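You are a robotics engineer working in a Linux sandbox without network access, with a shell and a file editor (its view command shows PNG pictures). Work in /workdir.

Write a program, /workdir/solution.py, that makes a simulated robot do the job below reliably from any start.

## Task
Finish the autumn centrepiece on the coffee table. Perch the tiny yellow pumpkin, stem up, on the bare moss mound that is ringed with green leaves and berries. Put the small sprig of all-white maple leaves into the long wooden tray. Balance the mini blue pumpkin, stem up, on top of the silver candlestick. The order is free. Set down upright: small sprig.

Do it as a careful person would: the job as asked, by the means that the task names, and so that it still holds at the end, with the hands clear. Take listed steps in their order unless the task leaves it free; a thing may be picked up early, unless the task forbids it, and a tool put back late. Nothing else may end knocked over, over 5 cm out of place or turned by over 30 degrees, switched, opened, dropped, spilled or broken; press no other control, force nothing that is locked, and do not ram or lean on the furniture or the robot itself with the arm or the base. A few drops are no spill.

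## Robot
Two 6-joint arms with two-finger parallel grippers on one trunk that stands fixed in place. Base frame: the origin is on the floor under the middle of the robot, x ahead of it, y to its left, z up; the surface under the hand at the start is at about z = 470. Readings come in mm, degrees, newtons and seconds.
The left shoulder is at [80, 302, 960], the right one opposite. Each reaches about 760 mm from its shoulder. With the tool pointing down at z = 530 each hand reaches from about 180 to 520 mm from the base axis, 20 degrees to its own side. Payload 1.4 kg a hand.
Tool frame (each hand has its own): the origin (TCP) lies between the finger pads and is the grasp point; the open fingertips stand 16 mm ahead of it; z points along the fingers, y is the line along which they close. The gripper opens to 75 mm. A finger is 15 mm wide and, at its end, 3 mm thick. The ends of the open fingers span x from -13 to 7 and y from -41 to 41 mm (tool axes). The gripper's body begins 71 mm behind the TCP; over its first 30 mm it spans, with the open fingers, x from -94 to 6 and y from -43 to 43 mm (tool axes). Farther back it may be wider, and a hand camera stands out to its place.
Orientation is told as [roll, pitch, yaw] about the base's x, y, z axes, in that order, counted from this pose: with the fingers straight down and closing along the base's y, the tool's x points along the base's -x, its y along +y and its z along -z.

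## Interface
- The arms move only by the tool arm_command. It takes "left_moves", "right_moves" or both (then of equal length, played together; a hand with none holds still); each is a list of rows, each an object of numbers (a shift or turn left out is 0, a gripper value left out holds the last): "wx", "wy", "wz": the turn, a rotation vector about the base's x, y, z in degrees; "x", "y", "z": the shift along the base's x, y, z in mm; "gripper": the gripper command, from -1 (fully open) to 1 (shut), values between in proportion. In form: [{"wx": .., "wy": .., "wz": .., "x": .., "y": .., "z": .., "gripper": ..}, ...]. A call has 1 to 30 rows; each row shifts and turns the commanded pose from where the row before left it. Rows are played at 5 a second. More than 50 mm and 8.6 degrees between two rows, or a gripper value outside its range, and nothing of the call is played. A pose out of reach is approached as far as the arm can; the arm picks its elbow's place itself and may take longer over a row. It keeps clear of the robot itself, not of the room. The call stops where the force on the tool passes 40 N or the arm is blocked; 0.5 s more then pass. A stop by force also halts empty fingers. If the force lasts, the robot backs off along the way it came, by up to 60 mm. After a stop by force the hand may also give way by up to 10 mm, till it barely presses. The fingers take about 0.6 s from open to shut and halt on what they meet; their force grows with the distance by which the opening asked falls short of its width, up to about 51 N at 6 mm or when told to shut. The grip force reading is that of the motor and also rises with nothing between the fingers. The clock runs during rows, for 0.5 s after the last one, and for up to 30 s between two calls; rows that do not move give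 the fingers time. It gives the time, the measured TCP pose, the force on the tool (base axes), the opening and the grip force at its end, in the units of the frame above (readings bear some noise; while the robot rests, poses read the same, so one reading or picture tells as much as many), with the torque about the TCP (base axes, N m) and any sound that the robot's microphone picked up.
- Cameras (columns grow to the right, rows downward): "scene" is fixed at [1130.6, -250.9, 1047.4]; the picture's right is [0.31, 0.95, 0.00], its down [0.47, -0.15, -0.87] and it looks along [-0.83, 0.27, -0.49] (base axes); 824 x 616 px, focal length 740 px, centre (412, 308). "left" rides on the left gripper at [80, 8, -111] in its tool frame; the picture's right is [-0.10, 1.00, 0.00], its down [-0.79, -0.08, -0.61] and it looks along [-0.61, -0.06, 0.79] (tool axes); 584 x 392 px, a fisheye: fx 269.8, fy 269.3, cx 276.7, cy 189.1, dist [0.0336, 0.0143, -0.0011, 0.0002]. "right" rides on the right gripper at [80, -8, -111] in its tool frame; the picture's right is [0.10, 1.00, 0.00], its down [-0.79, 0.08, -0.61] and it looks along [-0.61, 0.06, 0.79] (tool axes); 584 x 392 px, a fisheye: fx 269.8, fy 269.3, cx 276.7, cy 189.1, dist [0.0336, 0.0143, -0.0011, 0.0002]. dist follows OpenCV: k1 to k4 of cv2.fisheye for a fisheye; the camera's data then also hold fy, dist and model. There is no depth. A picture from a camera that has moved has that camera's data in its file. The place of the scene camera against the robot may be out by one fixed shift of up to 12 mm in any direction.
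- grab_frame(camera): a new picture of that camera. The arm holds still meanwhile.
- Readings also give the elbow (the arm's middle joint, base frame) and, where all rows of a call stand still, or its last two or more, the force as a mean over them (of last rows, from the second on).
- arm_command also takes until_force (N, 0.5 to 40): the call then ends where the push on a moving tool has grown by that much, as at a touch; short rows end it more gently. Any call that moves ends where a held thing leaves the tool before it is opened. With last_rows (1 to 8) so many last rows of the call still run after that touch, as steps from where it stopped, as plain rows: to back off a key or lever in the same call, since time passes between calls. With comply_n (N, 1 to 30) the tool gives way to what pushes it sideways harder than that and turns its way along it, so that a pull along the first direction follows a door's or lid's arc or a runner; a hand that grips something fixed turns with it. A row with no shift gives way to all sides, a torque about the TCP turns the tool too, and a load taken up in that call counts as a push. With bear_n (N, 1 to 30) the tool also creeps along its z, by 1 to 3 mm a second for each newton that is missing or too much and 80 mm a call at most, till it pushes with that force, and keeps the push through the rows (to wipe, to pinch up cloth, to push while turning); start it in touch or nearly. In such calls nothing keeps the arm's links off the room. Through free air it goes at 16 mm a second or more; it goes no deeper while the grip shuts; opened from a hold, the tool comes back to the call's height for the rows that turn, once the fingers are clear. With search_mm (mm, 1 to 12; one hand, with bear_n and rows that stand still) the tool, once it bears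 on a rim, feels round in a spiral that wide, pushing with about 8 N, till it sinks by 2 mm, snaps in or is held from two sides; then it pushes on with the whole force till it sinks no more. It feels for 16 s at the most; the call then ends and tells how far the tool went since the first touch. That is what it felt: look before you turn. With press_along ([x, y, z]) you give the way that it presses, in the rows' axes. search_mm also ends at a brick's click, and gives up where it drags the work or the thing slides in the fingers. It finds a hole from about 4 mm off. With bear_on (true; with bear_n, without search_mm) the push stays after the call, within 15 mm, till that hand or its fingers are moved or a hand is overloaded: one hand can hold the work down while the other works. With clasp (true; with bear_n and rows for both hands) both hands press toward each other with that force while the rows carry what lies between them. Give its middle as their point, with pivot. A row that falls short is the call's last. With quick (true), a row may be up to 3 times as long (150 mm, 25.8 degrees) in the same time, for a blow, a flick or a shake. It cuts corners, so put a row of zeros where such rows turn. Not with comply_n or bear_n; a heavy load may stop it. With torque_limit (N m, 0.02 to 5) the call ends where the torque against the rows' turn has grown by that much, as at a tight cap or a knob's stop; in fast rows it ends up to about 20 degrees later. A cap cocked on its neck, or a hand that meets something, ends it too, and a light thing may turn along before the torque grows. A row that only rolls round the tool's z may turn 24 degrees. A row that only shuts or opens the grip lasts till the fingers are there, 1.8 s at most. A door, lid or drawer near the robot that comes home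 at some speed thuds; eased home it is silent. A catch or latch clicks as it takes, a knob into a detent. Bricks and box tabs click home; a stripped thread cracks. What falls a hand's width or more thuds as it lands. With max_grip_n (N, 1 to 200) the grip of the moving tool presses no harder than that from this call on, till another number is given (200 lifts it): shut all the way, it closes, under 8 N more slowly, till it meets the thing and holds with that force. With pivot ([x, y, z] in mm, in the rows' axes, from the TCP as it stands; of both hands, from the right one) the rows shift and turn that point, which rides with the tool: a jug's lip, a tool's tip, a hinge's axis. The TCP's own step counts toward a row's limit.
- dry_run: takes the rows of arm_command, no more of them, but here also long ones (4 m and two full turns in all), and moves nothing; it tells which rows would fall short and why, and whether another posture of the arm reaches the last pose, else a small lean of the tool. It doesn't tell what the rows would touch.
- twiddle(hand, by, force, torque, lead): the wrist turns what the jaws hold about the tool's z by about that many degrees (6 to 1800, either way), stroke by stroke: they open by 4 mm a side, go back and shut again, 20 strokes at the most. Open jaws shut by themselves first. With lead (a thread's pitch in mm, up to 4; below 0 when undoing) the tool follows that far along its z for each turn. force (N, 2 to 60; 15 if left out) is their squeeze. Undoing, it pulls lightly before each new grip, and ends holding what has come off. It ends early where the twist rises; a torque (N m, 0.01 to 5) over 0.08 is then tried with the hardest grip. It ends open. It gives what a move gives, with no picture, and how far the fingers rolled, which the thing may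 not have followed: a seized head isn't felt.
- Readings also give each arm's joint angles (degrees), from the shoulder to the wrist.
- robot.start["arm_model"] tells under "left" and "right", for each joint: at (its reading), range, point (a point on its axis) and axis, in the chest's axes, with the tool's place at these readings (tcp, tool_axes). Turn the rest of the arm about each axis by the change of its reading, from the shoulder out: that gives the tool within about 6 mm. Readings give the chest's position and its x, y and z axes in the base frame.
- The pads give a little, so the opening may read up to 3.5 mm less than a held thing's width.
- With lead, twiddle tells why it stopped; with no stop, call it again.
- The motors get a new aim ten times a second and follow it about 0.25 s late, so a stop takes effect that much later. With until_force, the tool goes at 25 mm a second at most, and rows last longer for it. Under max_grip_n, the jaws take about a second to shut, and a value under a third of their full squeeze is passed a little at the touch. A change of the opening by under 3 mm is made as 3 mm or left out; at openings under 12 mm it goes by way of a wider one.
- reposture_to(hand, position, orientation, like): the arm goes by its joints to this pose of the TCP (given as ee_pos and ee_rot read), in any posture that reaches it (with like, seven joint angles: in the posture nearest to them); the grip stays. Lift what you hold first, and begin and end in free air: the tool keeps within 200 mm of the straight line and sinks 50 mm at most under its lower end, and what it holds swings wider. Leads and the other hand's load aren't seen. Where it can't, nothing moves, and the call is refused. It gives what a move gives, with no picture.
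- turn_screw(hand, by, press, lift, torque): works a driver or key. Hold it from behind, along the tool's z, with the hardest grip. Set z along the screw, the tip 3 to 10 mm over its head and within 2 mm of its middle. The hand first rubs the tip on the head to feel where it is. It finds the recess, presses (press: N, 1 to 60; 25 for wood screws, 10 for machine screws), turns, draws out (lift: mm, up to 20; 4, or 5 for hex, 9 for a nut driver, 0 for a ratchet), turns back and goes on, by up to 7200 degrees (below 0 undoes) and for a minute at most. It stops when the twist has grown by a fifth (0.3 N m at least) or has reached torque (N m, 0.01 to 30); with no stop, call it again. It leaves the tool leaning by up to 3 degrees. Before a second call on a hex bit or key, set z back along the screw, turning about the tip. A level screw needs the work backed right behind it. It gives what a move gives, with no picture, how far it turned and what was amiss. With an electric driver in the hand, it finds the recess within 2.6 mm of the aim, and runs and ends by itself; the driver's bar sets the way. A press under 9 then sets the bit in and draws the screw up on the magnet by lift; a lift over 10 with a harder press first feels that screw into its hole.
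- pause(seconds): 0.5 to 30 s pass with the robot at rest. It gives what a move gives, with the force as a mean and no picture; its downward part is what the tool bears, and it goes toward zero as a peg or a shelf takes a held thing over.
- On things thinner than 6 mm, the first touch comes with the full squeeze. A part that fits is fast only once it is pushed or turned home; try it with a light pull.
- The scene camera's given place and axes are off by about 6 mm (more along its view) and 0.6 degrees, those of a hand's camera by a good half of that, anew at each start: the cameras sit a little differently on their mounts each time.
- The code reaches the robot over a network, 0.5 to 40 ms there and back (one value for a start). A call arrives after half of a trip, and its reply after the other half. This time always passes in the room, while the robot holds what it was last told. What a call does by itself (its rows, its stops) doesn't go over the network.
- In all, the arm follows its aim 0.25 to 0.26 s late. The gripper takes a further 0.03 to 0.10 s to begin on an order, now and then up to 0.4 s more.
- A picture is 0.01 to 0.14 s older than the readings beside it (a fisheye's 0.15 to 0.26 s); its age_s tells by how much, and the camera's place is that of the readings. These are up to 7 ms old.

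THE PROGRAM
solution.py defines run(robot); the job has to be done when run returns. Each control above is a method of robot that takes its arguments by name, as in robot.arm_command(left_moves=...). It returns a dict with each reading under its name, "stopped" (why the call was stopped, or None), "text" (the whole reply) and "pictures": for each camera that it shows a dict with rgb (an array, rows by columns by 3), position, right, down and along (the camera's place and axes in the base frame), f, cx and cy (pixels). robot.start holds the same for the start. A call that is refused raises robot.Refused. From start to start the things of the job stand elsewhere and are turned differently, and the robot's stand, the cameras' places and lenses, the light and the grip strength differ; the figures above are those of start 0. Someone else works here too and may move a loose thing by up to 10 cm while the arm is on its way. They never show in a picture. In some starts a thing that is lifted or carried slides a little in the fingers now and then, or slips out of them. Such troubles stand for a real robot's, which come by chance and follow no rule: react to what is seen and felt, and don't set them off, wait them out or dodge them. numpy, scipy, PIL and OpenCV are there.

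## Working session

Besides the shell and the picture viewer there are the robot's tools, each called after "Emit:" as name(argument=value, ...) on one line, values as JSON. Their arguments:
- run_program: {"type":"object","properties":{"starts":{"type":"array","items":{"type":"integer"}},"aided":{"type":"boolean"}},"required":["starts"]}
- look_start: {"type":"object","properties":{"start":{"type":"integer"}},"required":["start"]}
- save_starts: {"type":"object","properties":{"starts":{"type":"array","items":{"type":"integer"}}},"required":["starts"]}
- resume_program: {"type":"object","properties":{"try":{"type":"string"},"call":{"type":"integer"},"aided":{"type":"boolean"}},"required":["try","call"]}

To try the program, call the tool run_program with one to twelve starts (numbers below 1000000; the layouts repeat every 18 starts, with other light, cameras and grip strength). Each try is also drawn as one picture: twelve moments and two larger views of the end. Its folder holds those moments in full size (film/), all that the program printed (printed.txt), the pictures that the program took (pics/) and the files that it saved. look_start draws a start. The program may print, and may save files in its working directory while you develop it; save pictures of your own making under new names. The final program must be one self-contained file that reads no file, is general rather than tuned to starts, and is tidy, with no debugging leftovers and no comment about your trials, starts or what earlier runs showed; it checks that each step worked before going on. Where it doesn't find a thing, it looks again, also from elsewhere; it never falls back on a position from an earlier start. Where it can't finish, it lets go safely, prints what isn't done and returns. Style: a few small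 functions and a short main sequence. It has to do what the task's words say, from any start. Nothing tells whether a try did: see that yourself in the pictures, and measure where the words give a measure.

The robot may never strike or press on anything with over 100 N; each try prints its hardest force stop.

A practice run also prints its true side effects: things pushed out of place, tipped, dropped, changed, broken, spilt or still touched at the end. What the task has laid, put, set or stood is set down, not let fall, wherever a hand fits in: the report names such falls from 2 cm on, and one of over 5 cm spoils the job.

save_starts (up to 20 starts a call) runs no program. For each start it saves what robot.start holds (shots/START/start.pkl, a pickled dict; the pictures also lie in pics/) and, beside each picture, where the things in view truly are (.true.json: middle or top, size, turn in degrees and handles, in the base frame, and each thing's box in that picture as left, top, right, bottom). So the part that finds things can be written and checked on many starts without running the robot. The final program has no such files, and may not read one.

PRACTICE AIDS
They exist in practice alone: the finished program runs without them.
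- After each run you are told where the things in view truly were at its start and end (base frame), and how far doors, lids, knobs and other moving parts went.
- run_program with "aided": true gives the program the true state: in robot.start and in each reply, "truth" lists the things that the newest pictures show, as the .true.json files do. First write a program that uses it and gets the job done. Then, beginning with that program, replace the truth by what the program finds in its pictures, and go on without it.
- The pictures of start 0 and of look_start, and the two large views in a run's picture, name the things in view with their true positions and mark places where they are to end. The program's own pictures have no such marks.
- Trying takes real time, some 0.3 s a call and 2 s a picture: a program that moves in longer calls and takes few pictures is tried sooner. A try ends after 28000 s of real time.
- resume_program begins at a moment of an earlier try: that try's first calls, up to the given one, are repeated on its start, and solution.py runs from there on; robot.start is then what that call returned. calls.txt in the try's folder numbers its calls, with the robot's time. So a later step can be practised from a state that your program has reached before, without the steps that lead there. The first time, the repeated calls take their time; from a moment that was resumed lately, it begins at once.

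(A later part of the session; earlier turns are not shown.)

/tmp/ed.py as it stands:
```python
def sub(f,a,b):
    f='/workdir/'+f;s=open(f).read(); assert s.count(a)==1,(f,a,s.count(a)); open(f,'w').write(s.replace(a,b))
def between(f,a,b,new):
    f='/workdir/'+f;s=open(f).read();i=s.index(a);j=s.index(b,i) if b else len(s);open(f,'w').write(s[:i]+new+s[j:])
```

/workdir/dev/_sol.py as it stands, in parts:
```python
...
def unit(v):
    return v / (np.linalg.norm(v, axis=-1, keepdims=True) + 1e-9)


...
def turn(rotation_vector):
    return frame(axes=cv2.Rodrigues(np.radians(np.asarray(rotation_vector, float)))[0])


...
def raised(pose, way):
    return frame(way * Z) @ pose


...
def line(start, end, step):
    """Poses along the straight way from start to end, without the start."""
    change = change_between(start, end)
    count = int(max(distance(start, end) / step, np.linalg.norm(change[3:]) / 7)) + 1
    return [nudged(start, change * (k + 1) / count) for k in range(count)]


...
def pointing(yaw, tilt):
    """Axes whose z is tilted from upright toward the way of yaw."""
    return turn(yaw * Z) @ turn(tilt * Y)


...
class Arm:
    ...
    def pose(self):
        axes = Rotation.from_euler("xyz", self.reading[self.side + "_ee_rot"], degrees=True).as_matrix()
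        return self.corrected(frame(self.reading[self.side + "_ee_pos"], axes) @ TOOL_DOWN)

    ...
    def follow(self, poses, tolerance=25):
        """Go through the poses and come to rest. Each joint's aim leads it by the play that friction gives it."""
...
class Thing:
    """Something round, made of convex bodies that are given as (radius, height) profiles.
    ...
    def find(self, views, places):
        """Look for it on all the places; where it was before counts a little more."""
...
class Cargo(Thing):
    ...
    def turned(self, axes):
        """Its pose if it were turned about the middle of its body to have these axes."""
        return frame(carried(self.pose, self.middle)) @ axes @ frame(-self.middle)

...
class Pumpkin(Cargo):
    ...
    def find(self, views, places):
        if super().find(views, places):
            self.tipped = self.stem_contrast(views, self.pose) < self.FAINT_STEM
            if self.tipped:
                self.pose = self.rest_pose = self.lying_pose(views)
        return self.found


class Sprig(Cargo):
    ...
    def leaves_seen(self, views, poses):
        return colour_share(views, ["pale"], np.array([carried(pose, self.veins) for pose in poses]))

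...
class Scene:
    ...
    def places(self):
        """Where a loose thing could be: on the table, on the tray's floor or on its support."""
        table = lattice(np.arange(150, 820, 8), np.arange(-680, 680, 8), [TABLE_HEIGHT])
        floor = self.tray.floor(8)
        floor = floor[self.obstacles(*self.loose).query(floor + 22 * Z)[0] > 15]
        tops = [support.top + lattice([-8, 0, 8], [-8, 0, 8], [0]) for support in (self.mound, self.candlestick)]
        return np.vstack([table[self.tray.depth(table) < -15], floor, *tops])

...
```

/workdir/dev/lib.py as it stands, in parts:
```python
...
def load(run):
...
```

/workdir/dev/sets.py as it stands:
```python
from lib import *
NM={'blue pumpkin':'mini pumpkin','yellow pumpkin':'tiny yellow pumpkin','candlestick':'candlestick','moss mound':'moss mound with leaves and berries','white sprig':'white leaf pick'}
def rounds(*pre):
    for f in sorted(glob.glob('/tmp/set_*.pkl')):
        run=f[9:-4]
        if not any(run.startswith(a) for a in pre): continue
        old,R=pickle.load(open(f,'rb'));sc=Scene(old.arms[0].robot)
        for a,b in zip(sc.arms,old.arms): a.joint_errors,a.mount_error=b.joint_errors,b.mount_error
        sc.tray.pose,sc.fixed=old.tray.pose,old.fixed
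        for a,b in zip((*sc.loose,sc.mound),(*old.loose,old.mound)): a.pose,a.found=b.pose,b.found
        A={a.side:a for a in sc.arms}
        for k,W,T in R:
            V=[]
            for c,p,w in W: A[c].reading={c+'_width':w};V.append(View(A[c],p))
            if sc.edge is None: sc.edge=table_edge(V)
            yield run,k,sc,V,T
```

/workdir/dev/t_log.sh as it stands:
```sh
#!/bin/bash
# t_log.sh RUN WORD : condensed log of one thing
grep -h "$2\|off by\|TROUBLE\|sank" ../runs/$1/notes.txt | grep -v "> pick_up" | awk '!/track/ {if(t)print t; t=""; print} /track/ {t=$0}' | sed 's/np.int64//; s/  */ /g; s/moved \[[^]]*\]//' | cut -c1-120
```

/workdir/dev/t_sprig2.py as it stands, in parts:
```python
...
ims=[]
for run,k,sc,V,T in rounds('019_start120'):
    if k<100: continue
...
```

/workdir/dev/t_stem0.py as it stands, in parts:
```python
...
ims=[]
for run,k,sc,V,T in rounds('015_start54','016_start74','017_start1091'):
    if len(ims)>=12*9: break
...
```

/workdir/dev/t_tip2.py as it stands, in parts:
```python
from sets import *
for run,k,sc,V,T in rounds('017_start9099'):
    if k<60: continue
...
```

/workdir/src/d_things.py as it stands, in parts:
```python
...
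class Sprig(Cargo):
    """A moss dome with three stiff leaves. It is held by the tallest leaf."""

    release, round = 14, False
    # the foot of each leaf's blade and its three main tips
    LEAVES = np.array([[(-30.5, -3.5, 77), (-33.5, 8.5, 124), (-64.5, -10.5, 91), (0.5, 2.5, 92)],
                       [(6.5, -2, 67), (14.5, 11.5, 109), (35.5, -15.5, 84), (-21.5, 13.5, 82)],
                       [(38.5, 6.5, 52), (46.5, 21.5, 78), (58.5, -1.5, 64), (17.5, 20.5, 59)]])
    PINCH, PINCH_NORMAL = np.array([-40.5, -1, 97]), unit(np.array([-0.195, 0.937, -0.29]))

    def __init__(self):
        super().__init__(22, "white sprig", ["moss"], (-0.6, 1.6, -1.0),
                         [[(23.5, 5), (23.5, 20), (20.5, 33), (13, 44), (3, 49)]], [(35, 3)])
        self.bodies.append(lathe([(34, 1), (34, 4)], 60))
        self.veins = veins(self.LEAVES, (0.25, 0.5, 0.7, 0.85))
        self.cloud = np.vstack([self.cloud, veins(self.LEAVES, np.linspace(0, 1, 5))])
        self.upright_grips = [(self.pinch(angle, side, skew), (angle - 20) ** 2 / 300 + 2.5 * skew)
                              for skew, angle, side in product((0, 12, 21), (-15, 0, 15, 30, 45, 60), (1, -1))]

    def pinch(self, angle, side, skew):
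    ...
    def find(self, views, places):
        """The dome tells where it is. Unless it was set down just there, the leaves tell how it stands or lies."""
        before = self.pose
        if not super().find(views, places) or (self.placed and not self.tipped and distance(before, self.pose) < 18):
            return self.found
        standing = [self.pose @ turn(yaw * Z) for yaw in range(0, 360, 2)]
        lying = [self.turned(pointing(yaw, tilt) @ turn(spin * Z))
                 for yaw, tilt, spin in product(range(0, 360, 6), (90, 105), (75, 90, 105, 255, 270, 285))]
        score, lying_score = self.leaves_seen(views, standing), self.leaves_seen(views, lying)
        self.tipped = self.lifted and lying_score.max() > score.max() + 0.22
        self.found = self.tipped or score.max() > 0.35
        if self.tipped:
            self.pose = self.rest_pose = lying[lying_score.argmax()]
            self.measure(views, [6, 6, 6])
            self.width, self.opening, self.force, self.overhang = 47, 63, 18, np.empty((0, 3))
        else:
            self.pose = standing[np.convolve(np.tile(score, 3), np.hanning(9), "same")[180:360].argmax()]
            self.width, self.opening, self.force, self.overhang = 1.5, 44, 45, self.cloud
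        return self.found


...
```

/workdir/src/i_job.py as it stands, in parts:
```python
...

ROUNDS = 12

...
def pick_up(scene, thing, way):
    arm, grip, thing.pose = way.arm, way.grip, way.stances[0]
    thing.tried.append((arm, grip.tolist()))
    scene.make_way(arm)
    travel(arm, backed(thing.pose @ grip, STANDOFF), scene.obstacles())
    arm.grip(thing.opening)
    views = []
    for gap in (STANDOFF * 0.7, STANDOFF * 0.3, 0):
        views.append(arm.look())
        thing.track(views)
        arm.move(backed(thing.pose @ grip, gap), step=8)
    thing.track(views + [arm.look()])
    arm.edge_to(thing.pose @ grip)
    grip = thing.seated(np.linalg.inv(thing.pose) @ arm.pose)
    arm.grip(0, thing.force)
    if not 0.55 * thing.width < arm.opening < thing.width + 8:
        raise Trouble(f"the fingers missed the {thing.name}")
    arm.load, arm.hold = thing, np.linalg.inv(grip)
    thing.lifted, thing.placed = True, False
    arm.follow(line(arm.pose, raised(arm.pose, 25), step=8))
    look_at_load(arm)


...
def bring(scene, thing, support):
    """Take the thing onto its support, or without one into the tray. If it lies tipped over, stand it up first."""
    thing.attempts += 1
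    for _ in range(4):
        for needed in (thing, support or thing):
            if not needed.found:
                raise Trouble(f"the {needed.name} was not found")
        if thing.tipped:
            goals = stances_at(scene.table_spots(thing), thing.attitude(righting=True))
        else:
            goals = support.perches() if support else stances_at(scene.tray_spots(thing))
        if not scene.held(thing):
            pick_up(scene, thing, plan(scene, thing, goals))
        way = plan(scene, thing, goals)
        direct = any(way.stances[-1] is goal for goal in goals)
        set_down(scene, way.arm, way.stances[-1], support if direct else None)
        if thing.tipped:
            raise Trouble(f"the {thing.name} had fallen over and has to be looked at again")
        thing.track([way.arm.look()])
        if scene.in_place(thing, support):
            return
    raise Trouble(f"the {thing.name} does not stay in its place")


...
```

```bash
cd /workdir/dev; for s in 118 126 127 129; do echo == $s; ./t_log.sh 022_start$s "planned\|sprig" | grep -v "off by [567]\."| head -30; done; cat > t_calls.py <<'EOF'
from lib import *
run=sys.argv[1];L=pickle.load(open(f'/workdir/runs/{run}/log.pkl','rb'))
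for k in range(int(sys.argv[2]),int(sys.argv[3])+1):
    n,kw,r=L[k]
    if n=='arm_command':
        side=[k for k in kw if 'moves' in k][0][:-6];rows=kw[side+'_moves']
        print(k,side,len(rows),np.array([sum(q.get(c,0) for q in rows) for c in ('x','y','z','wx','wy','wz')]),'->',r[side+'_ee_pos'],r[side+'_ee_rot'],r[side+'_width'],r[side+'_ft_force'],r['stopped'] or '')
    else: print(k,n,kw,[(t['name'][:10],t['centre'],t['tilt']) for t in r.get('truth',[]) if t['name'] in ('white leaf pick',)])
EOF
```

```text
== 118
26 white sprig True [326.3 156.4 468.7] 0.79
26 planned white sprig right [28] cost 3 direct 1.2s
37 track white sprig [325.7 152.9 476.5]  m 0.82 err [-11.3 -1.8 6.5] tilt 0 w 45.1
39 off by 19.4 {} 4
40 planned white sprig right [] cost 1 direct 0.3s
42 off by 10.1 {} 37
54 sank [ 0.7 -0.3 -6.6 -0. 0.8 -0. ] foot [ 596.7 -308.5 481.3] [3.9, -0.3, 0.2] [ 4.5 81.4 53.8 13.2 -14. -11.5]
58 track white sprig [ 594.6 -309.2 478.6]  m 0.60 err [-6.4 2. 0.6] tilt 0 w 44.6
58 planned yellow pumpkin left [4] cost 11 direct 0.3s
71 planned yellow pumpkin left [] cost 10 direct 0.0s
86 sank [ 5.1 -0.4 -9.2 -0. -0.8 0. ] foot [610.7 213.6 543.9] [1.3, 0.3, 1.4] [-7.9 87.5 41.4 11.5 -5.8 11.5]
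90 planned blue pumpkin right [2] cost 0 direct 0.7s
104 planned blue pumpkin right [] cost 0 direct 0.0s
120 sank [ -1.3 0.3 -11.9 -0.1 0.3 -0.1] foot [ 342.1 -284.4 611.6] [1.0, 0.4, 1.0] [ 3. 47.4 119.4 -13.2 -0.6 2.7]
151 white sprig True [ 594.6 -310.3 475.3] 0.57
== 126
26 white sprig True [273.7 201.3 469.9] 0.63
26 planned white sprig left [27] cost 6 direct 2.4s
35 track white sprig [276.1 191. 467.7]  m 0.56 err [-16.4 -3.1 -2.3] tilt 0 w 44.0
37 off by 20.8 {} 4
38 planned white sprig left [] cost 3 direct 0.3s
39 off by 8.0 {} 29
53 sank [ 2.3 -1. -8.3 0.4 -0.4 0. ] foot [449. 128.4 479.6] [7.1, -5.7, -2.2] [-32.3 88.4 36.8 39.2 16.1 6.3]
57 track white sprig [444. 133.9 479.4]  m 0.62 err [-20. 2.5 1.4] tilt 0 w 44.2
57 planned yellow pumpkin left [2] cost 12 direct 0.3s
74 planned yellow pumpkin left [] cost 11 direct 0.0s
90 sank [ 2.7 -0.5 -16.3 -0. 0. -0.1] foot [451.5 269.3 530.3] [0.7, 0.3, 0.5] [-4.7 71.5 82.7 1. -3.4 16.6]
94 planned blue pumpkin right [1] cost 3 direct 0.9s
108 planned blue pumpkin right [] cost 1 direct 0.0s
125 sank [ 0.6 -0.8 -14.3 -0.1 0.2 -0.2] foot [ 274.8 -244.9 606. ] [0.0, 0.4, 2.1] [ 18.5 48.2 121.6 -3.6 0.1 -21.7]
156 white sprig True [450.1 141.7 472.9] 0.51
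== 127
26 white sprig True [384.5 100.3 468.9] 0.72
26 planned white sprig left [28] cost 6 direct 2.0s
29 track white sprig [384.5 100.3 468.9]  m 0.00 err [ -2.6 -74.7 -1.1] tilt 0 w 44.1
29 TROUBLE pick_up the white sprig is not where it should be
57 white sprig True [386.6 170.5 468.5] 0.72
57 planned white sprig left [26] cost 9 direct 1.5s
66 track white sprig [386.4 175.3 475.4]  m 0.76 err [-0.6 0.3 5.4] tilt 0 w 44.1
70 off by 25.2 {} 4
70 TROUBLE pick_up the left arm did not get where it was sent
98 white sprig True [386.4 175.3 475.4] 0.76
98 planned white sprig left [] cost 4 direct 0.3s
112 sank [ 1. -0.5 -9.6 0.1 0.1 -0.1] foot [575.1 118. 478.1] [0.8, 0.4, 1.5] [-15.5 88.8 36.9 28.1 -11. -48.4]
116 track white sprig [584.7 131. 480. ]  m 0.46 err [ 1.2 -7.4 2. ] tilt 0 w 44.5
116 planned yellow pumpkin left [3] cost 13 direct 0.3s
130 planned yellow pumpkin left [] cost 11 direct 0.0s
147 sank [ 2.8 0.6 -17.1 -0. -0.9 0.1] foot [590.3 256.4 538.6] [6.4, -1.3, -1.3] [-4.1 86.7 40.5 19.8 -5.7 16.4]
151 planned blue pumpkin right [2] cost 0 direct 0.8s
165 planned blue pumpkin right [] cost 0 direct 0.0s
181 sank [ 0.4 0.3 -12.5 -0. -0. 0. ] foot [ 341.6 -215. 610.7] [-1.3, -0.4, 3.2] [ 17. 48.7 116.2 -10.9 0.6 -2.9]
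212 white sprig True [582.7 131.4 472.2] 0.50
== 129
26 white sprig True [344.2 253.1 469.7] 0.79
26 planned white sprig left [28] cost 4 direct 0.8s
35 track white sprig [340.7 254.4 475.2]  m 0.85 err [-6.3 -2.9 5.2] tilt 0 w 44.0
38 off by 15.3 {} 4
39 planned white sprig left [] cost 1 direct 0.3s
55 sank [ 3.1 -0.7 -10.1 -0. -0.2 -0. ] foot [586.7 236.1 479.4] [2.5, 0.3, 1.9] [ -2.1 78.8 60.3 7.9 -11.8 -18. ]
59 track white sprig [588.8 237.2 477.8]  m 0.65 err [-2.3 -9.7 -0.2] tilt 0 w 44.3
59 planned yellow pumpkin left [3] cost 13 direct 0.3s
71 planned yellow pumpkin left [] cost 10 direct 0.0s
85 sank [ 2.6 1. -10.7 0.3 -0.5 0.1] foot [587.9 382.5 541.6] [3.9, 1.2, -0.3] [ 10. 89.3 34.7 25.3 -10.5 30.3]
89 planned blue pumpkin left [2] cost 0 direct 0.9s
102 planned blue pumpkin left [] cost 0 direct 0.0s
117 sank [ 2. -1.1 -8.4 -0.1 -0.3 0. ] foot [397.4 44.3 612.2] [2.6, -2.6, 0.7] [-37.1 61.8 79.6 12.4 -0.7 2.6]
149 white sprig True [589.3 238.2 472.7] 0.49
```

```bash
cd /workdir; PYTHONPATH=/tmp python - <<'EOF'
from ed import *
sub('src/i_job.py',"    arm.follow(line(arm.pose, raised(arm.pose, 25), step=8))\n","    arm.follow(line(arm.pose, raised(arm.pose, 25), step=8), tolerance=40)\n")
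EOF
cd dev; cat > t_lie.py <<'EOF'
from sets import *
for run,k,sc,V,T in rounds('020_start113','019_start110','019_start120','020_start121','017_start9099','016_start7'):
    th=sc.sprig;t=T.get('white leaf pick') if isinstance(T,dict) else None
    th.lifted=True;th.placed=False
    if not Thing.find(th,V,sc.places()): print(run,k,'not found');continue
    standing=[th.pose@turn(y*Z) for y in range(0,360,2)]
    out=[]
    for tilts,spins in (((90,105),(75,90,105,255,270,285)),((65,),(0,180)),((65,),range(0,360,30))):
        C=list(product(range(0,360,6),tilts,spins));s=th.leaves_seen(V,[th.turned(pointing(y,a)@turn(b*Z)) for y,a,b in C]);out.append('%.2f %s'%(s.max(),C[s.argmax()]))
    print(run,k,'true',t and t['tilt'],'standing %.2f'%th.leaves_seen(V,standing).max(),*out)
EOF
python t_lie.py
```

```text
016_start73 26 true 0 standing 0.73 0.26 (48, 90, 285) 0.50 (78, 65, 180) 0.50 (78, 65, 180)
016_start73 68 true 0 standing 0.74 0.58 (6, 90, 90) 0.80 (12, 65, 180) 0.80 (12, 65, 180)
016_start73 99 true 0 standing 0.82 0.51 (348, 90, 105) 0.72 (342, 65, 180) 0.76 (342, 65, 150)
016_start73 141 true 0 standing 0.78 0.51 (348, 90, 105) 0.71 (0, 65, 180) 0.71 (0, 65, 180)
016_start73 215 true 0 standing 0.77 0.55 (6, 90, 90) 0.79 (6, 65, 180) 0.79 (6, 65, 180)
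016_start74 26 true 0 standing 0.64 0.25 (294, 90, 105) 0.40 (330, 65, 180) 0.40 (330, 65, 180)
016_start74 118 true 0 standing 0.73 0.50 (300, 90, 75) 0.60 (336, 65, 180) 0.60 (336, 65, 180)
016_start74 177 true 0 standing 0.72 0.59 (294, 90, 105) 0.64 (294, 65, 180) 0.64 (294, 65, 180)
016_start76 26 true 0 standing 0.67 0.24 (318, 90, 105) 0.40 (318, 65, 180) 0.43 (300, 65, 150)
016_start76 61 true 0 standing 0.63 0.20 (228, 105, 75) 0.35 (150, 65, 180) 0.36 (306, 65, 150)
016_start76 179 true 0 standing 0.65 0.51 (90, 105, 105) 0.55 (300, 65, 180) 0.55 (300, 65, 180)
016_start76 239 true 0 standing 0.67 0.58 (72, 105, 285) 0.60 (312, 65, 180) 0.60 (312, 65, 180)
016_start78 26 true 0 standing 0.69 0.25 (216, 90, 75) 0.49 (120, 65, 180) 0.49 (120, 65, 180)
016_start78 70 true 0 standing 0.67 0.24 (246, 90, 105) 0.49 (138, 65, 180) 0.49 (138, 65, 180)
016_start78 147 true 0 standing 0.56 0.37 (12, 105, 255) 0.43 (294, 65, 180) 0.46 (300, 65, 210)
016_start78 221 true 0 standing 0.67 0.37 (324, 90, 75) 0.59 (294, 65, 180) 0.60 (306, 65, 210)
016_start78 278 true 0 standing 0.65 0.38 (318, 90, 75) 0.63 (294, 65, 180) 0.63 (294, 65, 180)
016_start79 26 true 0 standing 0.67 0.72 (174, 105, 105) 0.59 (168, 65, 180) 0.59 (168, 65, 180)
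016_start79 70 true 0 standing 0.63 0.28 (42, 105, 285) 0.44 (90, 65, 180) 0.44 (90, 65, 180)
016_start79 180 true 0 standing 0.50 0.16 (324, 90, 75) 0.33 (294, 65, 180) 0.33 (294, 65, 180)
016_start79 240 true 0 standing 0.54 0.24 (330, 90, 255) 0.37 (288, 65, 180) 0.40 (270, 65, 210)
017_start9099 26 true None standing 0.68 0.28 (48, 105, 105) 0.49 (96, 65, 180) 0.49 (96, 65, 180)
017_start9099 71 true None standing 0.48 0.84 (36, 90, 75) 0.66 (24, 65, 180) 0.74 (6, 65, 60)
017_start9099 111 true None standing 0.33 0.77 (36, 90, 75) 0.56 (12, 65, 0) 0.75 (0, 65, 60)
017_start9099 141 true None standing 0.37 0.80 (36, 90, 75) 0.60 (42, 65, 0) 0.73 (0, 65, 60)
017_start9099 248 true None standing 0.44 0.86 (36, 90, 75) 0.64 (24, 65, 180) 0.75 (6, 65, 60)
019_start110 26 true 0 standing 0.45 0.21 (282, 90, 105) 0.31 (330, 65, 180) 0.31 (330, 65, 180)
019_start110 68 true 0 standing 0.48 0.35 (300, 90, 75) 0.37 (0, 65, 180) 0.37 (0, 65, 180)
019_start110 146 true 0 standing 0.58 0.51 (294, 90, 75) 0.57 (264, 65, 180) 0.61 (276, 65, 210)
019_start110 183 true 0 standing 0.55 0.48 (294, 90, 75) 0.54 (270, 65, 180) 0.56 (276, 65, 210)
019_start110 219 true 0 standing 0.54 0.51 (288, 90, 75) 0.54 (270, 65, 180) 0.54 (270, 65, 210)
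019_start110 261 true 0 standing 0.54 0.50 (288, 90, 75) 0.55 (264, 65, 180) 0.62 (270, 65, 210)
019_start120 26 true 0 standing 0.75 0.84 (168, 90, 105) 0.79 (210, 65, 180) 0.79 (210, 65, 180)
019_start120 105 true 0 standing 0.47 0.18 (54, 105, 270) 0.41 (306, 65, 180) 0.41 (306, 65, 180)
019_start120 133 true 0 standing 0.30 0.41 (30, 105, 105) 0.27 (354, 65, 0) 0.31 (72, 65, 150)
019_start120 161 true 0 standing 0.37 0.24 (30, 105, 270) 0.28 (300, 65, 180) 0.28 (300, 65, 180)
019_start120 189 true 0 standing 0.45 0.18 (54, 105, 270) 0.41 (306, 65, 180) 0.41 (306, 65, 180)
019_start120 232 true 0 standing 0.28 0.38 (42, 105, 270) 0.26 (348, 65, 0) 0.28 (72, 65, 150)
020_start113 27 true 0 standing 0.71 0.46 (192, 90, 90) 0.67 (174, 65, 180) 0.67 (174, 65, 180)
020_start113 72 true 68 standing 0.47 0.67 (198, 90, 75) 0.85 (204, 65, 180) 0.85 (204, 65, 180)
020_start113 114 true 68 standing 0.58 0.61 (180, 90, 105) 0.74 (174, 65, 180) 0.74 (174, 65, 180)
020_start113 145 true 68 standing 0.47 0.56 (204, 90, 105) 0.68 (198, 65, 180) 0.71 (204, 65, 150)
020_start121 26 true 0 standing 0.69 0.31 (114, 90, 255) 0.57 (66, 65, 180) 0.57 (66, 65, 180)
020_start121 69 true 61 standing 0.50 0.73 (12, 90, 75) 0.77 (348, 65, 0) 0.80 (348, 65, 30)
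020_start121 128 true 107 standing 0.25 0.75 (42, 105, 90) 0.43 (24, 65, 0) 0.45 (78, 65, 300)
020_start121 190 true 0 standing 0.68 0.35 (90, 90, 105) 0.51 (66, 65, 180) 0.51 (66, 65, 180)
```

```bash
cd /workdir; PYTHONPATH=/tmp python - <<'EOF'
from ed import *
f='src/d_things.py'
between(f,'''        lying = [self.turned(pointing(yaw, tilt)''','''        score, lying_score''','''        lying = [self.turned(pointing(yaw, tilt) @ turn(spin * Z))
                 for yaw, (tilt, spin) in product(range(0, 360, 6), self.RESTS)]
''')
sub(f,"score.max() + 0.22","score.max() + 0.16")
sub(f,'''unit(np.array([-0.195, 0.937, -0.29]))
''','''unit(np.array([-0.195, 0.937, -0.29]))
    # tilt and spin in which it comes to rest if it falls over: on its leaves' faces or on their edges
    RESTS = [*product((90, 105), (75, 90, 105, 255, 270, 285)), (65, 0), (65, 180)]
''')
sub('src/i_job.py','ROUNDS = 12','ROUNDS = 10')
EOF
awk 'length>120{print FILENAME":"FNR": "length}' src/*.py; dev/mk.sh dev/tap.py
```

```text
src/b_arm.py:40: 121
src/d_things.py:30: 121
```

Emit:
run_program(starts=[2000,2001,2002,2003,2004,2005,2006,2007,2008,2009,2010,2011])

```text
start 2000: the program ran to its end; ended at 660 s after 347 calls; force stops 0; side effects: none; picture: runs/023_start2000/film.png
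truly, at the start (base frame, mm): tiny yellow pumpkin middle [456.0, 236.0, 494.0], turned -114.0 degrees; moss mound with leaves and berries middle [579.0, 108.0, 538.0], turned -90.0 degrees; white leaf pick middle [358.0, -64.0, 530.0], turned -35.0 degrees; centre tray top [581.0, -176.0, 478.0], turned -90.0 degrees; mini pumpkin middle [422.0, -177.0, 500.0], turned -101.0 degrees; candlestick middle [332.0, -339.0, 540.0], turned 20.0 degrees; small mint pumpkin middle [579.0, -309.0, 567.0], turned -90.0 degrees; pine cone middle [512.0, -262.0, 502.0], turned 10.0 degrees; pearl pumpkin middle [569.0, -187.0, 548.0], turned -90.0 degrees; pine cone middle [501.0, -220.0, 497.0], turned -40.0 degrees; pine cone middle [515.0, -361.0, 502.0], turned 60.0 degrees; large acorn middle [500.0, 78.0, 491.0], turned 53.0 degrees; pine cone middle [512.0, 24.0, 502.0], turned -90.0 degrees; low moss mound with white leaves middle [589.0, -307.0, 541.0], turned -90.0 degrees; large acorn middle [504.0, -423.0, 491.0], turned 127.0 degrees; pine cone middle [502.0, -147.0, 499.0], turned -90.0 degrees
truly, at the end (base frame, mm): tiny yellow pumpkin middle [582.0, 102.0, 568.0], turned -136.0 degrees; moss mound with leaves and berries middle [579.0, 108.0, 538.0], turned -90.0 degrees; white leaf pick middle [358.0, -64.0, 530.0], turned -35.0 degrees; centre tray top [581.0, -176.0, 478.0], turned -90.0 degrees; mini pumpkin middle [333.0, -341.0, 640.0], turned -151.0 degrees; candlestick middle [332.0, -339.0, 540.0], turned 20.0 degrees; large acorn middle [504.0, -423.0, 491.0], turned 127.0 degrees; pine cone middle [520.0, -481.0, 502.0], turned 110.0 degrees; pine cone middle [515.0, -361.0, 502.0], turned 60.0 degrees; small mint pumpkin middle [579.0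, -309.0, 567.0], turned -90.0 degrees; pine cone middle [512.0, -262.0, 502.0], turned 10.0 degrees; low moss mound with white leaves middle [589.0, -307.0, 541.0], turned -90.0 degrees; pine cone middle [501.0, -220.0, 497.0], turned -40.0 degrees
Trouble: no arm can bring the white sprig to its place.
Trouble: no arm can bring the white sprig to its place.
Trouble: no arm can bring the white sprig to its place.
Trouble: no arm can bring the white sprig to its place.
Trouble: no arm can bring the white sprig to its place.
Trouble: no arm can bring the white sprig to its place.
Trouble: no arm can bring the white sprig to its place.
Trouble: no arm can bring the white sprig to its place.
Trouble: no arm can bring the white sprig to its place.
Trouble: no arm can bring the white sprig to its place.
Not done: the white sprig is not in the tray.

start 2001: the program ran to its end; ended at 252 s after 152 calls; force stops 0; side effects: none; picture: runs/023_start2001/film.png
truly, at the start (base frame, mm): tiny yellow pumpkin middle [429.0, 395.0, 494.0], turned -115.0 degrees; moss mound with leaves and berries middle [579.0, 401.0, 538.0], turned -90.0 degrees; white leaf pick middle [341.0, 257.0, 530.0], turned 8.0 degrees; mini pumpkin middle [285.0, 33.0, 500.0], turned -50.0 degrees; candlestick middle [399.0, 51.0, 540.0], turned -74.0 degrees; pine cone middle [501.0, 73.0, 497.0], turned -40.0 degrees; pine cone middle [512.0, 31.0, 502.0], turned 10.0 degrees; small mint pumpkin middle [579.0, -16.0, 567.0], turned -90.0 degrees; pine cone middle [515.0, -68.0, 502.0], turned 60.0 degrees; pine cone middle [502.0, 146.0, 499.0], turned -90.0 degrees; pearl pumpkin middle [569.0, 106.0, 548.0], turned -90.0 degrees; large acorn middle [504.0, -130.0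, 491.0], turned 127.0 degrees; pine cone middle [515.0, 187.0, 502.0], turned -40.0 degrees; low moss mound with white leaves middle [589.0, -14.0, 541.0], turned -90.0 degrees; pine cone middle [520.0, -188.0, 502.0], turned 110.0 degrees; centrepiece tray middle [581.0, 117.0, 492.0], turned -90.0 degrees
truly, at the end (base frame, mm): tiny yellow pumpkin middle [581.0, 392.0, 568.0], turned -156.0 degrees; moss mound with leaves and berries middle [579.0, 401.0, 538.0], turned -90.0 degrees; white leaf pick middle [594.0, 211.0, 538.0], turned -5.0 degrees; centre tray top [581.0, 117.0, 478.0], turned -90.0 degrees; mini pumpkin middle [401.0, 49.0, 640.0], turned -29.0 degrees; candlestick middle [399.0, 51.0, 540.0], turned -74.0 degrees; pine cone middle [511.0, 430.0, 502.0], turned 160.0 degrees; large acorn middle [500.0, 371.0, 491.0], turned 53.0 degrees; pine cone middle [512.0, 317.0, 502.0], turned -90.0 degrees

start 2002: the program ran to its end; ended at 317 s after 181 calls; force stops 0; side effects: none; picture: runs/023_start2002/film.png
truly, at the start (base frame, mm): tiny yellow pumpkin middle [396.0, 319.0, 494.0], turned 39.0 degrees; moss mound with leaves and berries middle [615.0, 219.0, 538.0], turned -90.0 degrees; white leaf pick middle [421.0, 130.0, 530.0], turned 140.0 degrees; mini pumpkin middle [384.0, -27.0, 500.0], turned -66.0 degrees; candlestick middle [409.0, -269.0, 540.0], turned -23.0 degrees; pine cone middle [547.0, 248.0, 502.0], turned 160.0 degrees; small mint pumpkin middle [615.0, -198.0, 567.0], turned -90.0 degrees; large acorn middle [536.0, 189.0, 491.0], turned 53.0 degrees; pine cone middle [537.0, -109.0, 497.0], turned -40.0 degrees; pearl pumpkin middle [605.0, -75.0, 548.0], turned -90.0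 degrees; pine cone middle [548.0, -150.0, 502.0], turned 10.0 degrees; pine cone middle [538.0, -36.0, 499.0], turned -90.0 degrees; pine cone middle [548.0, 135.0, 502.0], turned -90.0 degrees; pine cone middle [551.0, 5.0, 502.0], turned -40.0 degrees; pine cone middle [551.0, -250.0, 502.0], turned 60.0 degrees; low moss mound with white leaves middle [625.0, -196.0, 541.0], turned -90.0 degrees
truly, at the end (base frame, mm): tiny yellow pumpkin middle [623.0, 210.0, 568.0], turned 1.0 degrees; moss mound with leaves and berries middle [616.0, 219.0, 538.0], turned -90.0 degrees; white leaf pick middle [567.0, 64.0, 538.0], turned 80.0 degrees; mini pumpkin middle [411.0, -270.0, 640.0], turned -96.0 degrees; candlestick middle [409.0, -269.0, 540.0], turned -23.0 degrees; pine cone middle [556.0, -370.0, 502.0], turned 110.0 degrees; large acorn middle [540.0, -312.0, 491.0], turned 127.0 degrees
Trouble: the yellow pumpkin is not where it should be.

start 2003: the program ran to its end; ended at 338 s after 187 calls; force stops 0; side effects: none; picture: runs/023_start2003/film.png
truly, at the start (base frame, mm): tiny yellow pumpkin middle [356.0, -103.0, 494.0], turned 88.0 degrees; moss mound with leaves and berries middle [529.0, 32.0, 538.0], turned -90.0 degrees; white leaf pick middle [252.0, -124.0, 530.0], turned 0.0 degrees; mini pumpkin middle [294.0, -264.0, 500.0], turned -86.0 degrees; candlestick middle [302.0, -459.0, 540.0], turned -40.0 degrees; small mint pumpkin middle [529.0, -385.0, 567.0], turned -90.0 degrees; pine cone middle [462.0, -337.0, 502.0], turned 10.0 degrees; pine cone middle [465.0, -437.0, 502.0], turned 60.0 degrees; pine cone middle [451.0, -296.0, 497.0], turned -40.0 degrees; large acorn middle [454.0, -499.0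, 491.0], turned 127.0 degrees; pearl pumpkin middle [519.0, -262.0, 548.0], turned -90.0 degrees; low moss mound with white leaves middle [539.0, -383.0, 541.0], turned -90.0 degrees; pine cone middle [452.0, -223.0, 499.0], turned -90.0 degrees; pine cone middle [470.0, -557.0, 502.0], turned 110.0 degrees; large acorn middle [450.0, 2.0, 491.0], turned 53.0 degrees; pine cone middle [462.0, -52.0, 502.0], turned -90.0 degrees
truly, at the end (base frame, mm): tiny yellow pumpkin middle [535.0, 22.0, 568.0], turned 98.0 degrees; moss mound with leaves and berries middle [529.0, 31.0, 538.0], turned -90.0 degrees; white leaf pick middle [519.0, -133.0, 538.0], turned 22.0 degrees; centre tray top [531.0, -252.0, 478.0], turned -90.0 degrees; mini pumpkin middle [301.0, -462.0, 640.0], turned -145.0 degrees; candlestick middle [302.0, -459.0, 540.0], turned -40.0 degrees; large acorn middle [454.0, -499.0, 491.0], turned 127.0 degrees; pine cone middle [465.0, -437.0, 502.0], turned 60.0 degrees; small mint pumpkin middle [529.0, -385.0, 567.0], turned -90.0 degrees; pine cone middle [470.0, -557.0, 502.0], turned 110.0 degrees; pine cone middle [462.0, -337.0, 502.0], turned 10.0 degrees; pine cone middle [451.0, -296.0, 497.0], turned -40.0 degrees; low moss mound with white leaves middle [539.0, -383.0, 541.0], turned -90.0 degrees; pearl pumpkin middle [519.0, -262.0, 548.0], turned -90.0 degrees; pine cone middle [452.0, -223.0, 499.0], turned -90.0 degrees; pine cone middle [598.0, -561.0, 502.0], turned -50.0 degrees
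Trouble: the moss mound is not where it should be.

start 2004: the program ran to its end; ended at 273 s after 158 calls; force stops 0; side effects: none; picture: runs/023_start2004/film.png
truly, at the start (base frame, mm): tiny yellow pumpkin middle [366.0, 237.0, 494.0], turned -132.0 degrees; moss mound with leaves and berries middle [634.0, 169.0, 538.0], turned -90.0 degrees; white leaf pick middle [337.0, 71.0, 530.0], turned 116.0 degrees; centre tray top [636.0, -115.0, 478.0], turned -90.0 degrees; mini pumpkin middle [456.0, -82.0, 500.0], turned -38.0 degrees; candlestick middle [333.0, -184.0, 540.0], turned 118.0 degrees; large acorn middle [555.0, 139.0, 491.0], turned 53.0 degrees; pine cone middle [566.0, 198.0, 502.0], turned 160.0 degrees; pine cone middle [567.0, 85.0, 502.0], turned -90.0 degrees; small mint pumpkin middle [634.0, -248.0, 567.0], turned -90.0 degrees; pine cone middle [556.0, -159.0, 497.0], turned -40.0 degrees; pine cone middle [567.0, -201.0, 502.0], turned 10.0 degrees; pearl pumpkin middle [624.0, -126.0, 548.0], turned -90.0 degrees; pine cone middle [557.0, -86.0, 499.0], turned -90.0 degrees; pine cone middle [570.0, -300.0, 502.0], turned 60.0 degrees; pine cone middle [570.0, -45.0, 502.0], turned -40.0 degrees
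truly, at the end (base frame, mm): tiny yellow pumpkin middle [640.0, 161.0, 568.0], turned -114.0 degrees; moss mound with leaves and berries middle [634.0, 169.0, 538.0], turned -90.0 degrees; white leaf pick middle [618.0, -367.0, 538.0], turned 4.0 degrees; centre tray top [636.0, -115.0, 478.0], turned -90.0 degrees; mini pumpkin middle [332.0, -186.0, 640.0], turned -37.0 degrees; candlestick middle [333.0, -184.0, 540.0], turned 118.0 degrees; pine cone middle [575.0, -420.0, 502.0], turned 110.0 degrees; large acorn middle [559.0, -362.0, 491.0], turned 127.0 degrees; pine cone middle [570.0, -300.0, 502.0], turned 60.0 degrees

start 2005: the program ran to its end; ended at 273 s after 158 calls; force stops 0; side effects: none; picture: runs/023_start2005/film.png
truly, at the start (base frame, mm): tiny yellow pumpkin middle [429.0, 336.0, 494.0], turned -94.0 degrees; moss mound with leaves and berries middle [629.0, 308.0, 538.0], turned -90.0 degrees; white leaf pick middle [338.0, 189.0, 530.0], turned 86.0 degrees; mini pumpkin middle [362.0, 38.0, 500.0], turned -19.0 degrees; candlestick middle [433.0, -166.0, 540.0], turned -115.0 degrees; small mint pumpkin middle [629.0, -109.0, 567.0], turned -90.0 degrees; pine cone middle [562.0, -61.0, 502.0], turned 10.0 degrees; pine cone middle [551.0, -20.0, 497.0], turned -40.0 degrees; pine cone middle [565.0, -161.0, 502.0], turned 60.0 degrees; pearl pumpkin middle [619.0, 14.0, 548.0], turned -90.0 degrees; large acorn middle [554.0, -223.0, 491.0], turned 127.0 degrees; pine cone middle [552.0, 53.0, 499.0], turned -90.0 degrees; large acorn middle [550.0, 278.0, 491.0], turned 53.0 degrees; pine cone middle [561.0, 337.0, 502.0], turned 160.0 degrees; pine cone middle [562.0, 224.0, 502.0], turned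 -90.0 degrees; low moss mound with white leaves middle [639.0, -107.0, 541.0], turned -90.0 degrees
truly, at the end (base frame, mm): tiny yellow pumpkin middle [635.0, 299.0, 568.0], turned -127.0 degrees; moss mound with leaves and berries middle [631.0, 307.0, 538.0], turned -91.0 degrees; white leaf pick middle [616.0, -233.0, 538.0], turned 13.0 degrees; mini pumpkin middle [433.0, -167.0, 640.0], turned -51.0 degrees; candlestick middle [433.0, -166.0, 540.0], turned -115.0 degrees; pine cone middle [561.0, 337.0, 502.0], turned 160.0 degrees

start 2006: the program ran to its end; ended at 325 s after 187 calls; force stops 0; side effects: none; picture: runs/023_start2006/film.png
truly, at the start (base frame, mm): tiny yellow pumpkin middle [365.0, 165.0, 494.0], turned -44.0 degrees; moss mound with leaves and berries middle [529.0, 29.0, 538.0], turned -90.0 degrees; white leaf pick middle [346.0, -132.0, 530.0], turned -106.0 degrees; centre tray top [531.0, -255.0, 478.0], turned -90.0 degrees; mini pumpkin middle [369.0, -263.0, 500.0], turned 58.0 degrees; candlestick middle [247.0, -286.0, 540.0], turned -164.0 degrees; small mint pumpkin middle [529.0, -388.0, 567.0], turned -90.0 degrees; pearl pumpkin middle [519.0, -266.0, 548.0], turned -90.0 degrees; pine cone middle [462.0, -341.0, 502.0], turned 10.0 degrees; pine cone middle [451.0, -299.0, 497.0], turned -40.0 degrees; pine cone middle [465.0, -440.0, 502.0], turned 60.0 degrees; pine cone middle [452.0, -226.0, 499.0], turned -90.0 degrees; low moss mound with white leaves middle [539.0, -386.0, 541.0], turned -90.0 degrees; pine cone middle [465.0, -185.0, 502.0], turned -40.0 degrees; large acorn middle [454.0, -502.0, 491.0], turned 127.0 degrees; pine cone middle [461.0, 58.0, 502.0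], turned 160.0 degrees
truly, at the end (base frame, mm): tiny yellow pumpkin middle [536.0, 19.0, 568.0], turned -55.0 degrees; moss mound with leaves and berries middle [530.0, 28.0, 538.0], turned -90.0 degrees; white leaf pick middle [515.0, -114.0, 538.0], turned -39.0 degrees; centre tray top [531.0, -255.0, 478.0], turned -90.0 degrees; mini pumpkin middle [244.0, -287.0, 640.0], turned 105.0 degrees; candlestick middle [247.0, -286.0, 540.0], turned -164.0 degrees; large acorn middle [454.0, -502.0, 491.0], turned 127.0 degrees; pine cone middle [465.0, -440.0, 502.0], turned 60.0 degrees; small mint pumpkin middle [529.0, -388.0, 567.0], turned -90.0 degrees; pine cone middle [470.0, -560.0, 502.0], turned 110.0 degrees; pine cone middle [462.0, -341.0, 502.0], turned 10.0 degrees; pine cone middle [451.0, -299.0, 497.0], turned -40.0 degrees; low moss mound with white leaves middle [539.0, -386.0, 541.0], turned -90.0 degrees; pearl pumpkin middle [519.0, -266.0, 548.0], turned -90.0 degrees; pine cone middle [452.0, -226.0, 499.0], turned -90.0 degrees; pine cone middle [598.0, -565.0, 502.0], turned -50.0 degrees
Trouble: the blue pumpkin is not where it should be.

start 2007: the program ran to its end; ended at 274 s after 155 calls; force stops 0; side effects: none; picture: runs/023_start2007/film.png
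truly, at the start (base frame, mm): tiny yellow pumpkin middle [383.0, 289.0, 494.0], turned 144.0 degrees; moss mound with leaves and berries middle [679.0, 218.0, 538.0], turned -90.0 degrees; white leaf pick middle [416.0, 172.0, 530.0], turned 92.0 degrees; centre tray top [681.0, -66.0, 478.0], turned -90.0 degrees; mini pumpkin middle [408.0, 32.0, 500.0], turned 140.0 degrees; candlestick middle [388.0, -247.0, 540.0], turned -126.0 degrees; pine cone middle [611.0, 247.0, 502.0], turned 160.0 degrees; large acorn middle [600.0, 188.0, 491.0], turned 53.0 degrees; pine cone middle [612.0, 134.0, 502.0], turned -90.0 degrees; small mint pumpkin middle [679.0, -199.0, 567.0], turned -90.0 degrees; pine cone middle [601.0, -110.0, 497.0], turned -40.0 degrees; pine cone middle [612.0, -152.0, 502.0], turned 10.0 degrees; pine cone middle [602.0, -37.0, 499.0], turned -90.0 degrees; pearl pumpkin middle [669.0, -77.0, 548.0], turned -90.0 degrees; pine cone middle [615.0, -251.0, 502.0], turned 60.0 degrees; pine cone middle [615.0, 4.0, 502.0], turned -40.0 degrees
truly, at the end (base frame, mm): tiny yellow pumpkin middle [685.0, 208.0, 568.0], turned 162.0 degrees; moss mound with leaves and berries middle [679.0, 217.0, 538.0], turned -90.0 degrees; white leaf pick middle [677.0, -318.0, 538.0], turned 2.0 degrees; centre tray top [681.0, -66.0, 478.0], turned -90.0 degrees; mini pumpkin middle [390.0, -247.0, 640.0], turned 110.0 degrees; candlestick middle [388.0, -247.0, 540.0], turned -126.0 degrees

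start 2008: the program ran to its end; ended at 275 s after 159 calls; force stops 0; side effects: none; picture: runs/023_start2008/film.png
truly, at the start (base frame, mm): tiny yellow pumpkin middle [359.0, 284.0, 494.0], turned -87.0 degrees; moss mound with leaves and berries middle [612.0, 219.0, 538.0], turned -90.0 degrees; white leaf pick middle [335.0, 149.0, 530.0], turned 75.0 degrees; mini pumpkin middle [345.0, -105.0, 500.0], turned 67.0 degrees; candlestick middle [351.0, -283.0, 540.0], turned 34.0 degrees; pine cone middle [544.0, 248.0, 502.0], turned 160.0 degrees; large acorn middle [533.0, 189.0, 491.0], turned 53.0 degrees; pine cone middle [545.0, 135.0, 502.0], turned -90.0 degrees; small mint pumpkin middle [612.0, -198.0, 567.0], turned -90.0 degrees; pine cone middle [534.0, -109.0, 497.0], turned -40.0 degrees; pine cone middle [545.0, -151.0, 502.0], turned 10.0 degrees; pearl pumpkin middle [602.0, -76.0, 548.0], turned -90.0 degrees; pine cone middle [535.0, -36.0, 499.0], turned -90.0 degrees; pine cone middle [689.0, 252.0, 502.0], turned 50.0 degrees; pine cone middle [548.0, -250.0, 502.0], turned 60.0 degrees; pine cone middle [548.0, 5.0, 502.0], turned -40.0 degrees
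truly, at the end (base frame, mm): tiny yellow pumpkin middle [619.0, 210.0, 568.0], turned -108.0 degrees; moss mound with leaves and berries middle [612.0, 219.0, 538.0], turned -90.0 degrees; white leaf pick middle [606.0, -313.0, 538.0], turned 2.0 degrees; mini pumpkin middle [353.0, -284.0, 640.0], turned 39.0 degrees; candlestick middle [351.0, -283.0, 540.0], turned 34.0 degrees; pine cone middle [553.0, -370.0, 502.0], turned 110.0 degrees; large acorn middle [537.0, -312.0, 491.0], turned 127.0 degrees

start 2009: the program ran to its end; ended at 313 s after 182 calls; force stops 0; side effects: none; picture: runs/023_start2009/film.png
truly, at the start (base frame, mm): tiny yellow pumpkin middle [256.0, 435.0, 494.0], turned -25.0 degrees; moss mound with leaves and berries middle [529.0, 433.0, 538.0], turned -90.0 degrees; white leaf pick middle [296.0, 323.0, 530.0], turned -16.0 degrees; mini pumpkin middle [301.0, 167.0, 500.0], turned 175.0 degrees; candlestick middle [298.0, -43.0, 540.0], turned 127.0 degrees; large acorn middle [450.0, 403.0, 491.0], turned 53.0 degrees; pine cone middle [461.0, 462.0, 502.0], turned 160.0 degrees; pine cone middle [462.0, 349.0, 502.0], turned -90.0 degrees; pine cone middle [465.0, 219.0, 502.0], turned -40.0 degrees; pine cone middle [452.0, 178.0, 499.0], turned -90.0 degrees; pine cone middle [605.0, 359.0, 502.0], turned 0.0 degrees; pine cone middle [607.0, 466.0, 502.0], turned 50.0 degrees; small mint pumpkin middle [529.0, 16.0, 567.0], turned -90.0 degrees; pearl pumpkin middle [519.0, 138.0, 548.0], turned -90.0 degrees; pine cone middle [462.0, 63.0, 502.0], turned 10.0 degrees; pine cone middle [465.0, -36.0, 502.0], turned 60.0 degrees
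truly, at the end (base frame, mm): tiny yellow pumpkin middle [537.0, 426.0, 568.0], turned -152.0 degrees; moss mound with leaves and berries middle [529.0, 433.0, 538.0], turned -90.0 degrees; white leaf pick middle [513.0, 279.0, 538.0], turned 20.0 degrees; centre tray top [531.0, 149.0, 478.0], turned -90.0 degrees; mini pumpkin middle [302.0, -48.0, 640.0], turned 150.0 degrees; candlestick middle [298.0, -43.0, 540.0], turned 127.0 degrees; pine cone middle [461.0, 462.0, 502.0], turned 160.0 degrees; large acorn middle [450.0, 403.0, 491.0], turned 53.0 degrees; pine cone middle [462.0, 349.0, 502.0], turned -90.0 degrees; pine cone middle [607.0, 466.0, 502.0], turned 50.0 degrees; pine cone middle [465.0, 219.0, 502.0], turned -40.0 degrees
Trouble: the white sprig is not where it should be.

start 2010: the program ran to its end; ended at 336 s after 186 calls; force stops 0; side effects: none; picture: runs/023_start2010/film.png
truly, at the start (base frame, mm): tiny yellow pumpkin middle [391.0, 307.0, 494.0], turned -62.0 degrees; moss mound with leaves and berries middle [546.0, 219.0, 538.0], turned -90.0 degrees; white leaf pick middle [344.0, 37.0, 530.0], turned -156.0 degrees; centre tray top [548.0, -65.0, 478.0], turned -90.0 degrees; mini pumpkin middle [337.0, -103.0, 500.0], turned -70.0 degrees; candlestick middle [327.0, -321.0, 540.0], turned 98.0 degrees; small mint pumpkin middle [546.0, -198.0, 567.0], turned -90.0 degrees; large acorn middle [467.0, 189.0, 491.0], turned 53.0 degrees; pine cone middle [479.0, 135.0, 502.0], turned -90.0 degrees; pine cone middle [479.0, -151.0, 502.0], turned 10.0 degrees; pine cone middle [478.0, 248.0, 502.0], turned 160.0 degrees; pearl pumpkin middle [536.0, -76.0, 548.0], turned -90.0 degrees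; pine cone middle [468.0, -109.0, 497.0], turned -40.0 degrees; pine cone middle [482.0, -250.0, 502.0], turned 60.0 degrees; large acorn middle [471.0, -312.0, 491.0], turned 127.0 degrees; low moss mound with white leaves middle [556.0, -196.0, 541.0], turned -90.0 degrees
truly, at the end (base frame, mm): tiny yellow pumpkin middle [554.0, 211.0, 568.0], turned -93.0 degrees; moss mound with leaves and berries middle [546.0, 219.0, 538.0], turned -90.0 degrees; white leaf pick middle [535.0, -318.0, 538.0], turned 142.0 degrees; centre tray top [548.0, -65.0, 478.0], turned -90.0 degrees; mini pumpkin middle [327.0, -321.0, 640.0], turned -140.0 degrees; candlestick middle [327.0, -321.0, 540.0], turned 98.0 degrees; pine cone middle [487.0, -370.0, 502.0], turned 110.0 degrees; large acorn middle [471.0, -312.0, 491.0], turned 127.0 degrees; pine cone middle [478.0, 248.0, 502.0], turned 160.0 degrees; pine cone middle [482.0, -250.0, 502.0], turned 60.0 degrees; large acorn middle [467.0, 189.0, 491.0], turned 53.0 degrees
Trouble: the white sprig is not where it should be.

start 2011: the program ran to its end; ended at 273 s after 160 calls; force stops 0; side effects: none; picture: runs/023_start2011/film.png
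truly, at the start (base frame, mm): tiny yellow pumpkin middle [383.0, 394.0, 494.0], turned 58.0 degrees; moss mound with leaves and berries middle [616.0, 269.0, 538.0], turned -90.0 degrees; white leaf pick middle [367.0, 41.0, 530.0], turned 53.0 degrees; mini pumpkin middle [333.0, -90.0, 500.0], turned 41.0 degrees; candlestick middle [410.0, -220.0, 540.0], turned 139.0 degrees; small mint pumpkin middle [616.0, -148.0, 567.0], turned -90.0 degrees; pine cone middle [549.0, 185.0, 502.0], turned -90.0 degrees; large acorn middle [537.0, 239.0, 491.0], turned 53.0 degrees; pine cone middle [548.0, 298.0, 502.0], turned 160.0 degrees; pine cone middle [538.0, -59.0, 497.0], turned -40.0 degrees; pine cone middle [549.0, -100.0, 502.0], turned 10.0 degrees; pearl pumpkin middle [606.0, -25.0, 548.0], turned -90.0 degrees; pine cone middle [539.0, 14.0, 499.0], turned -90.0 degrees; pine cone middle [552.0, -200.0, 502.0], turned 60.0 degrees; pine cone middle [552.0, 55.0, 502.0], turned -40.0 degrees; low moss mound with white leaves middle [626.0, -146.0, 541.0], turned -90.0 degrees
truly, at the end (base frame, mm): tiny yellow pumpkin middle [617.0, 250.0, 568.0], turned -10.0 degrees; moss mound with leaves and berries middle [614.0, 260.0, 538.0], turned -107.0 degrees; white leaf pick middle [617.0, -268.0, 538.0], turned 12.0 degrees; mini pumpkin middle [409.0, -221.0, 640.0], turned 11.0 degrees; candlestick middle [410.0, -220.0, 540.0], turned 138.0 degrees; pine cone middle [557.0, -320.0, 502.0], turned 110.0 degrees; pine cone middle [548.0, 298.0, 502.0], turned 160.0 degrees
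```

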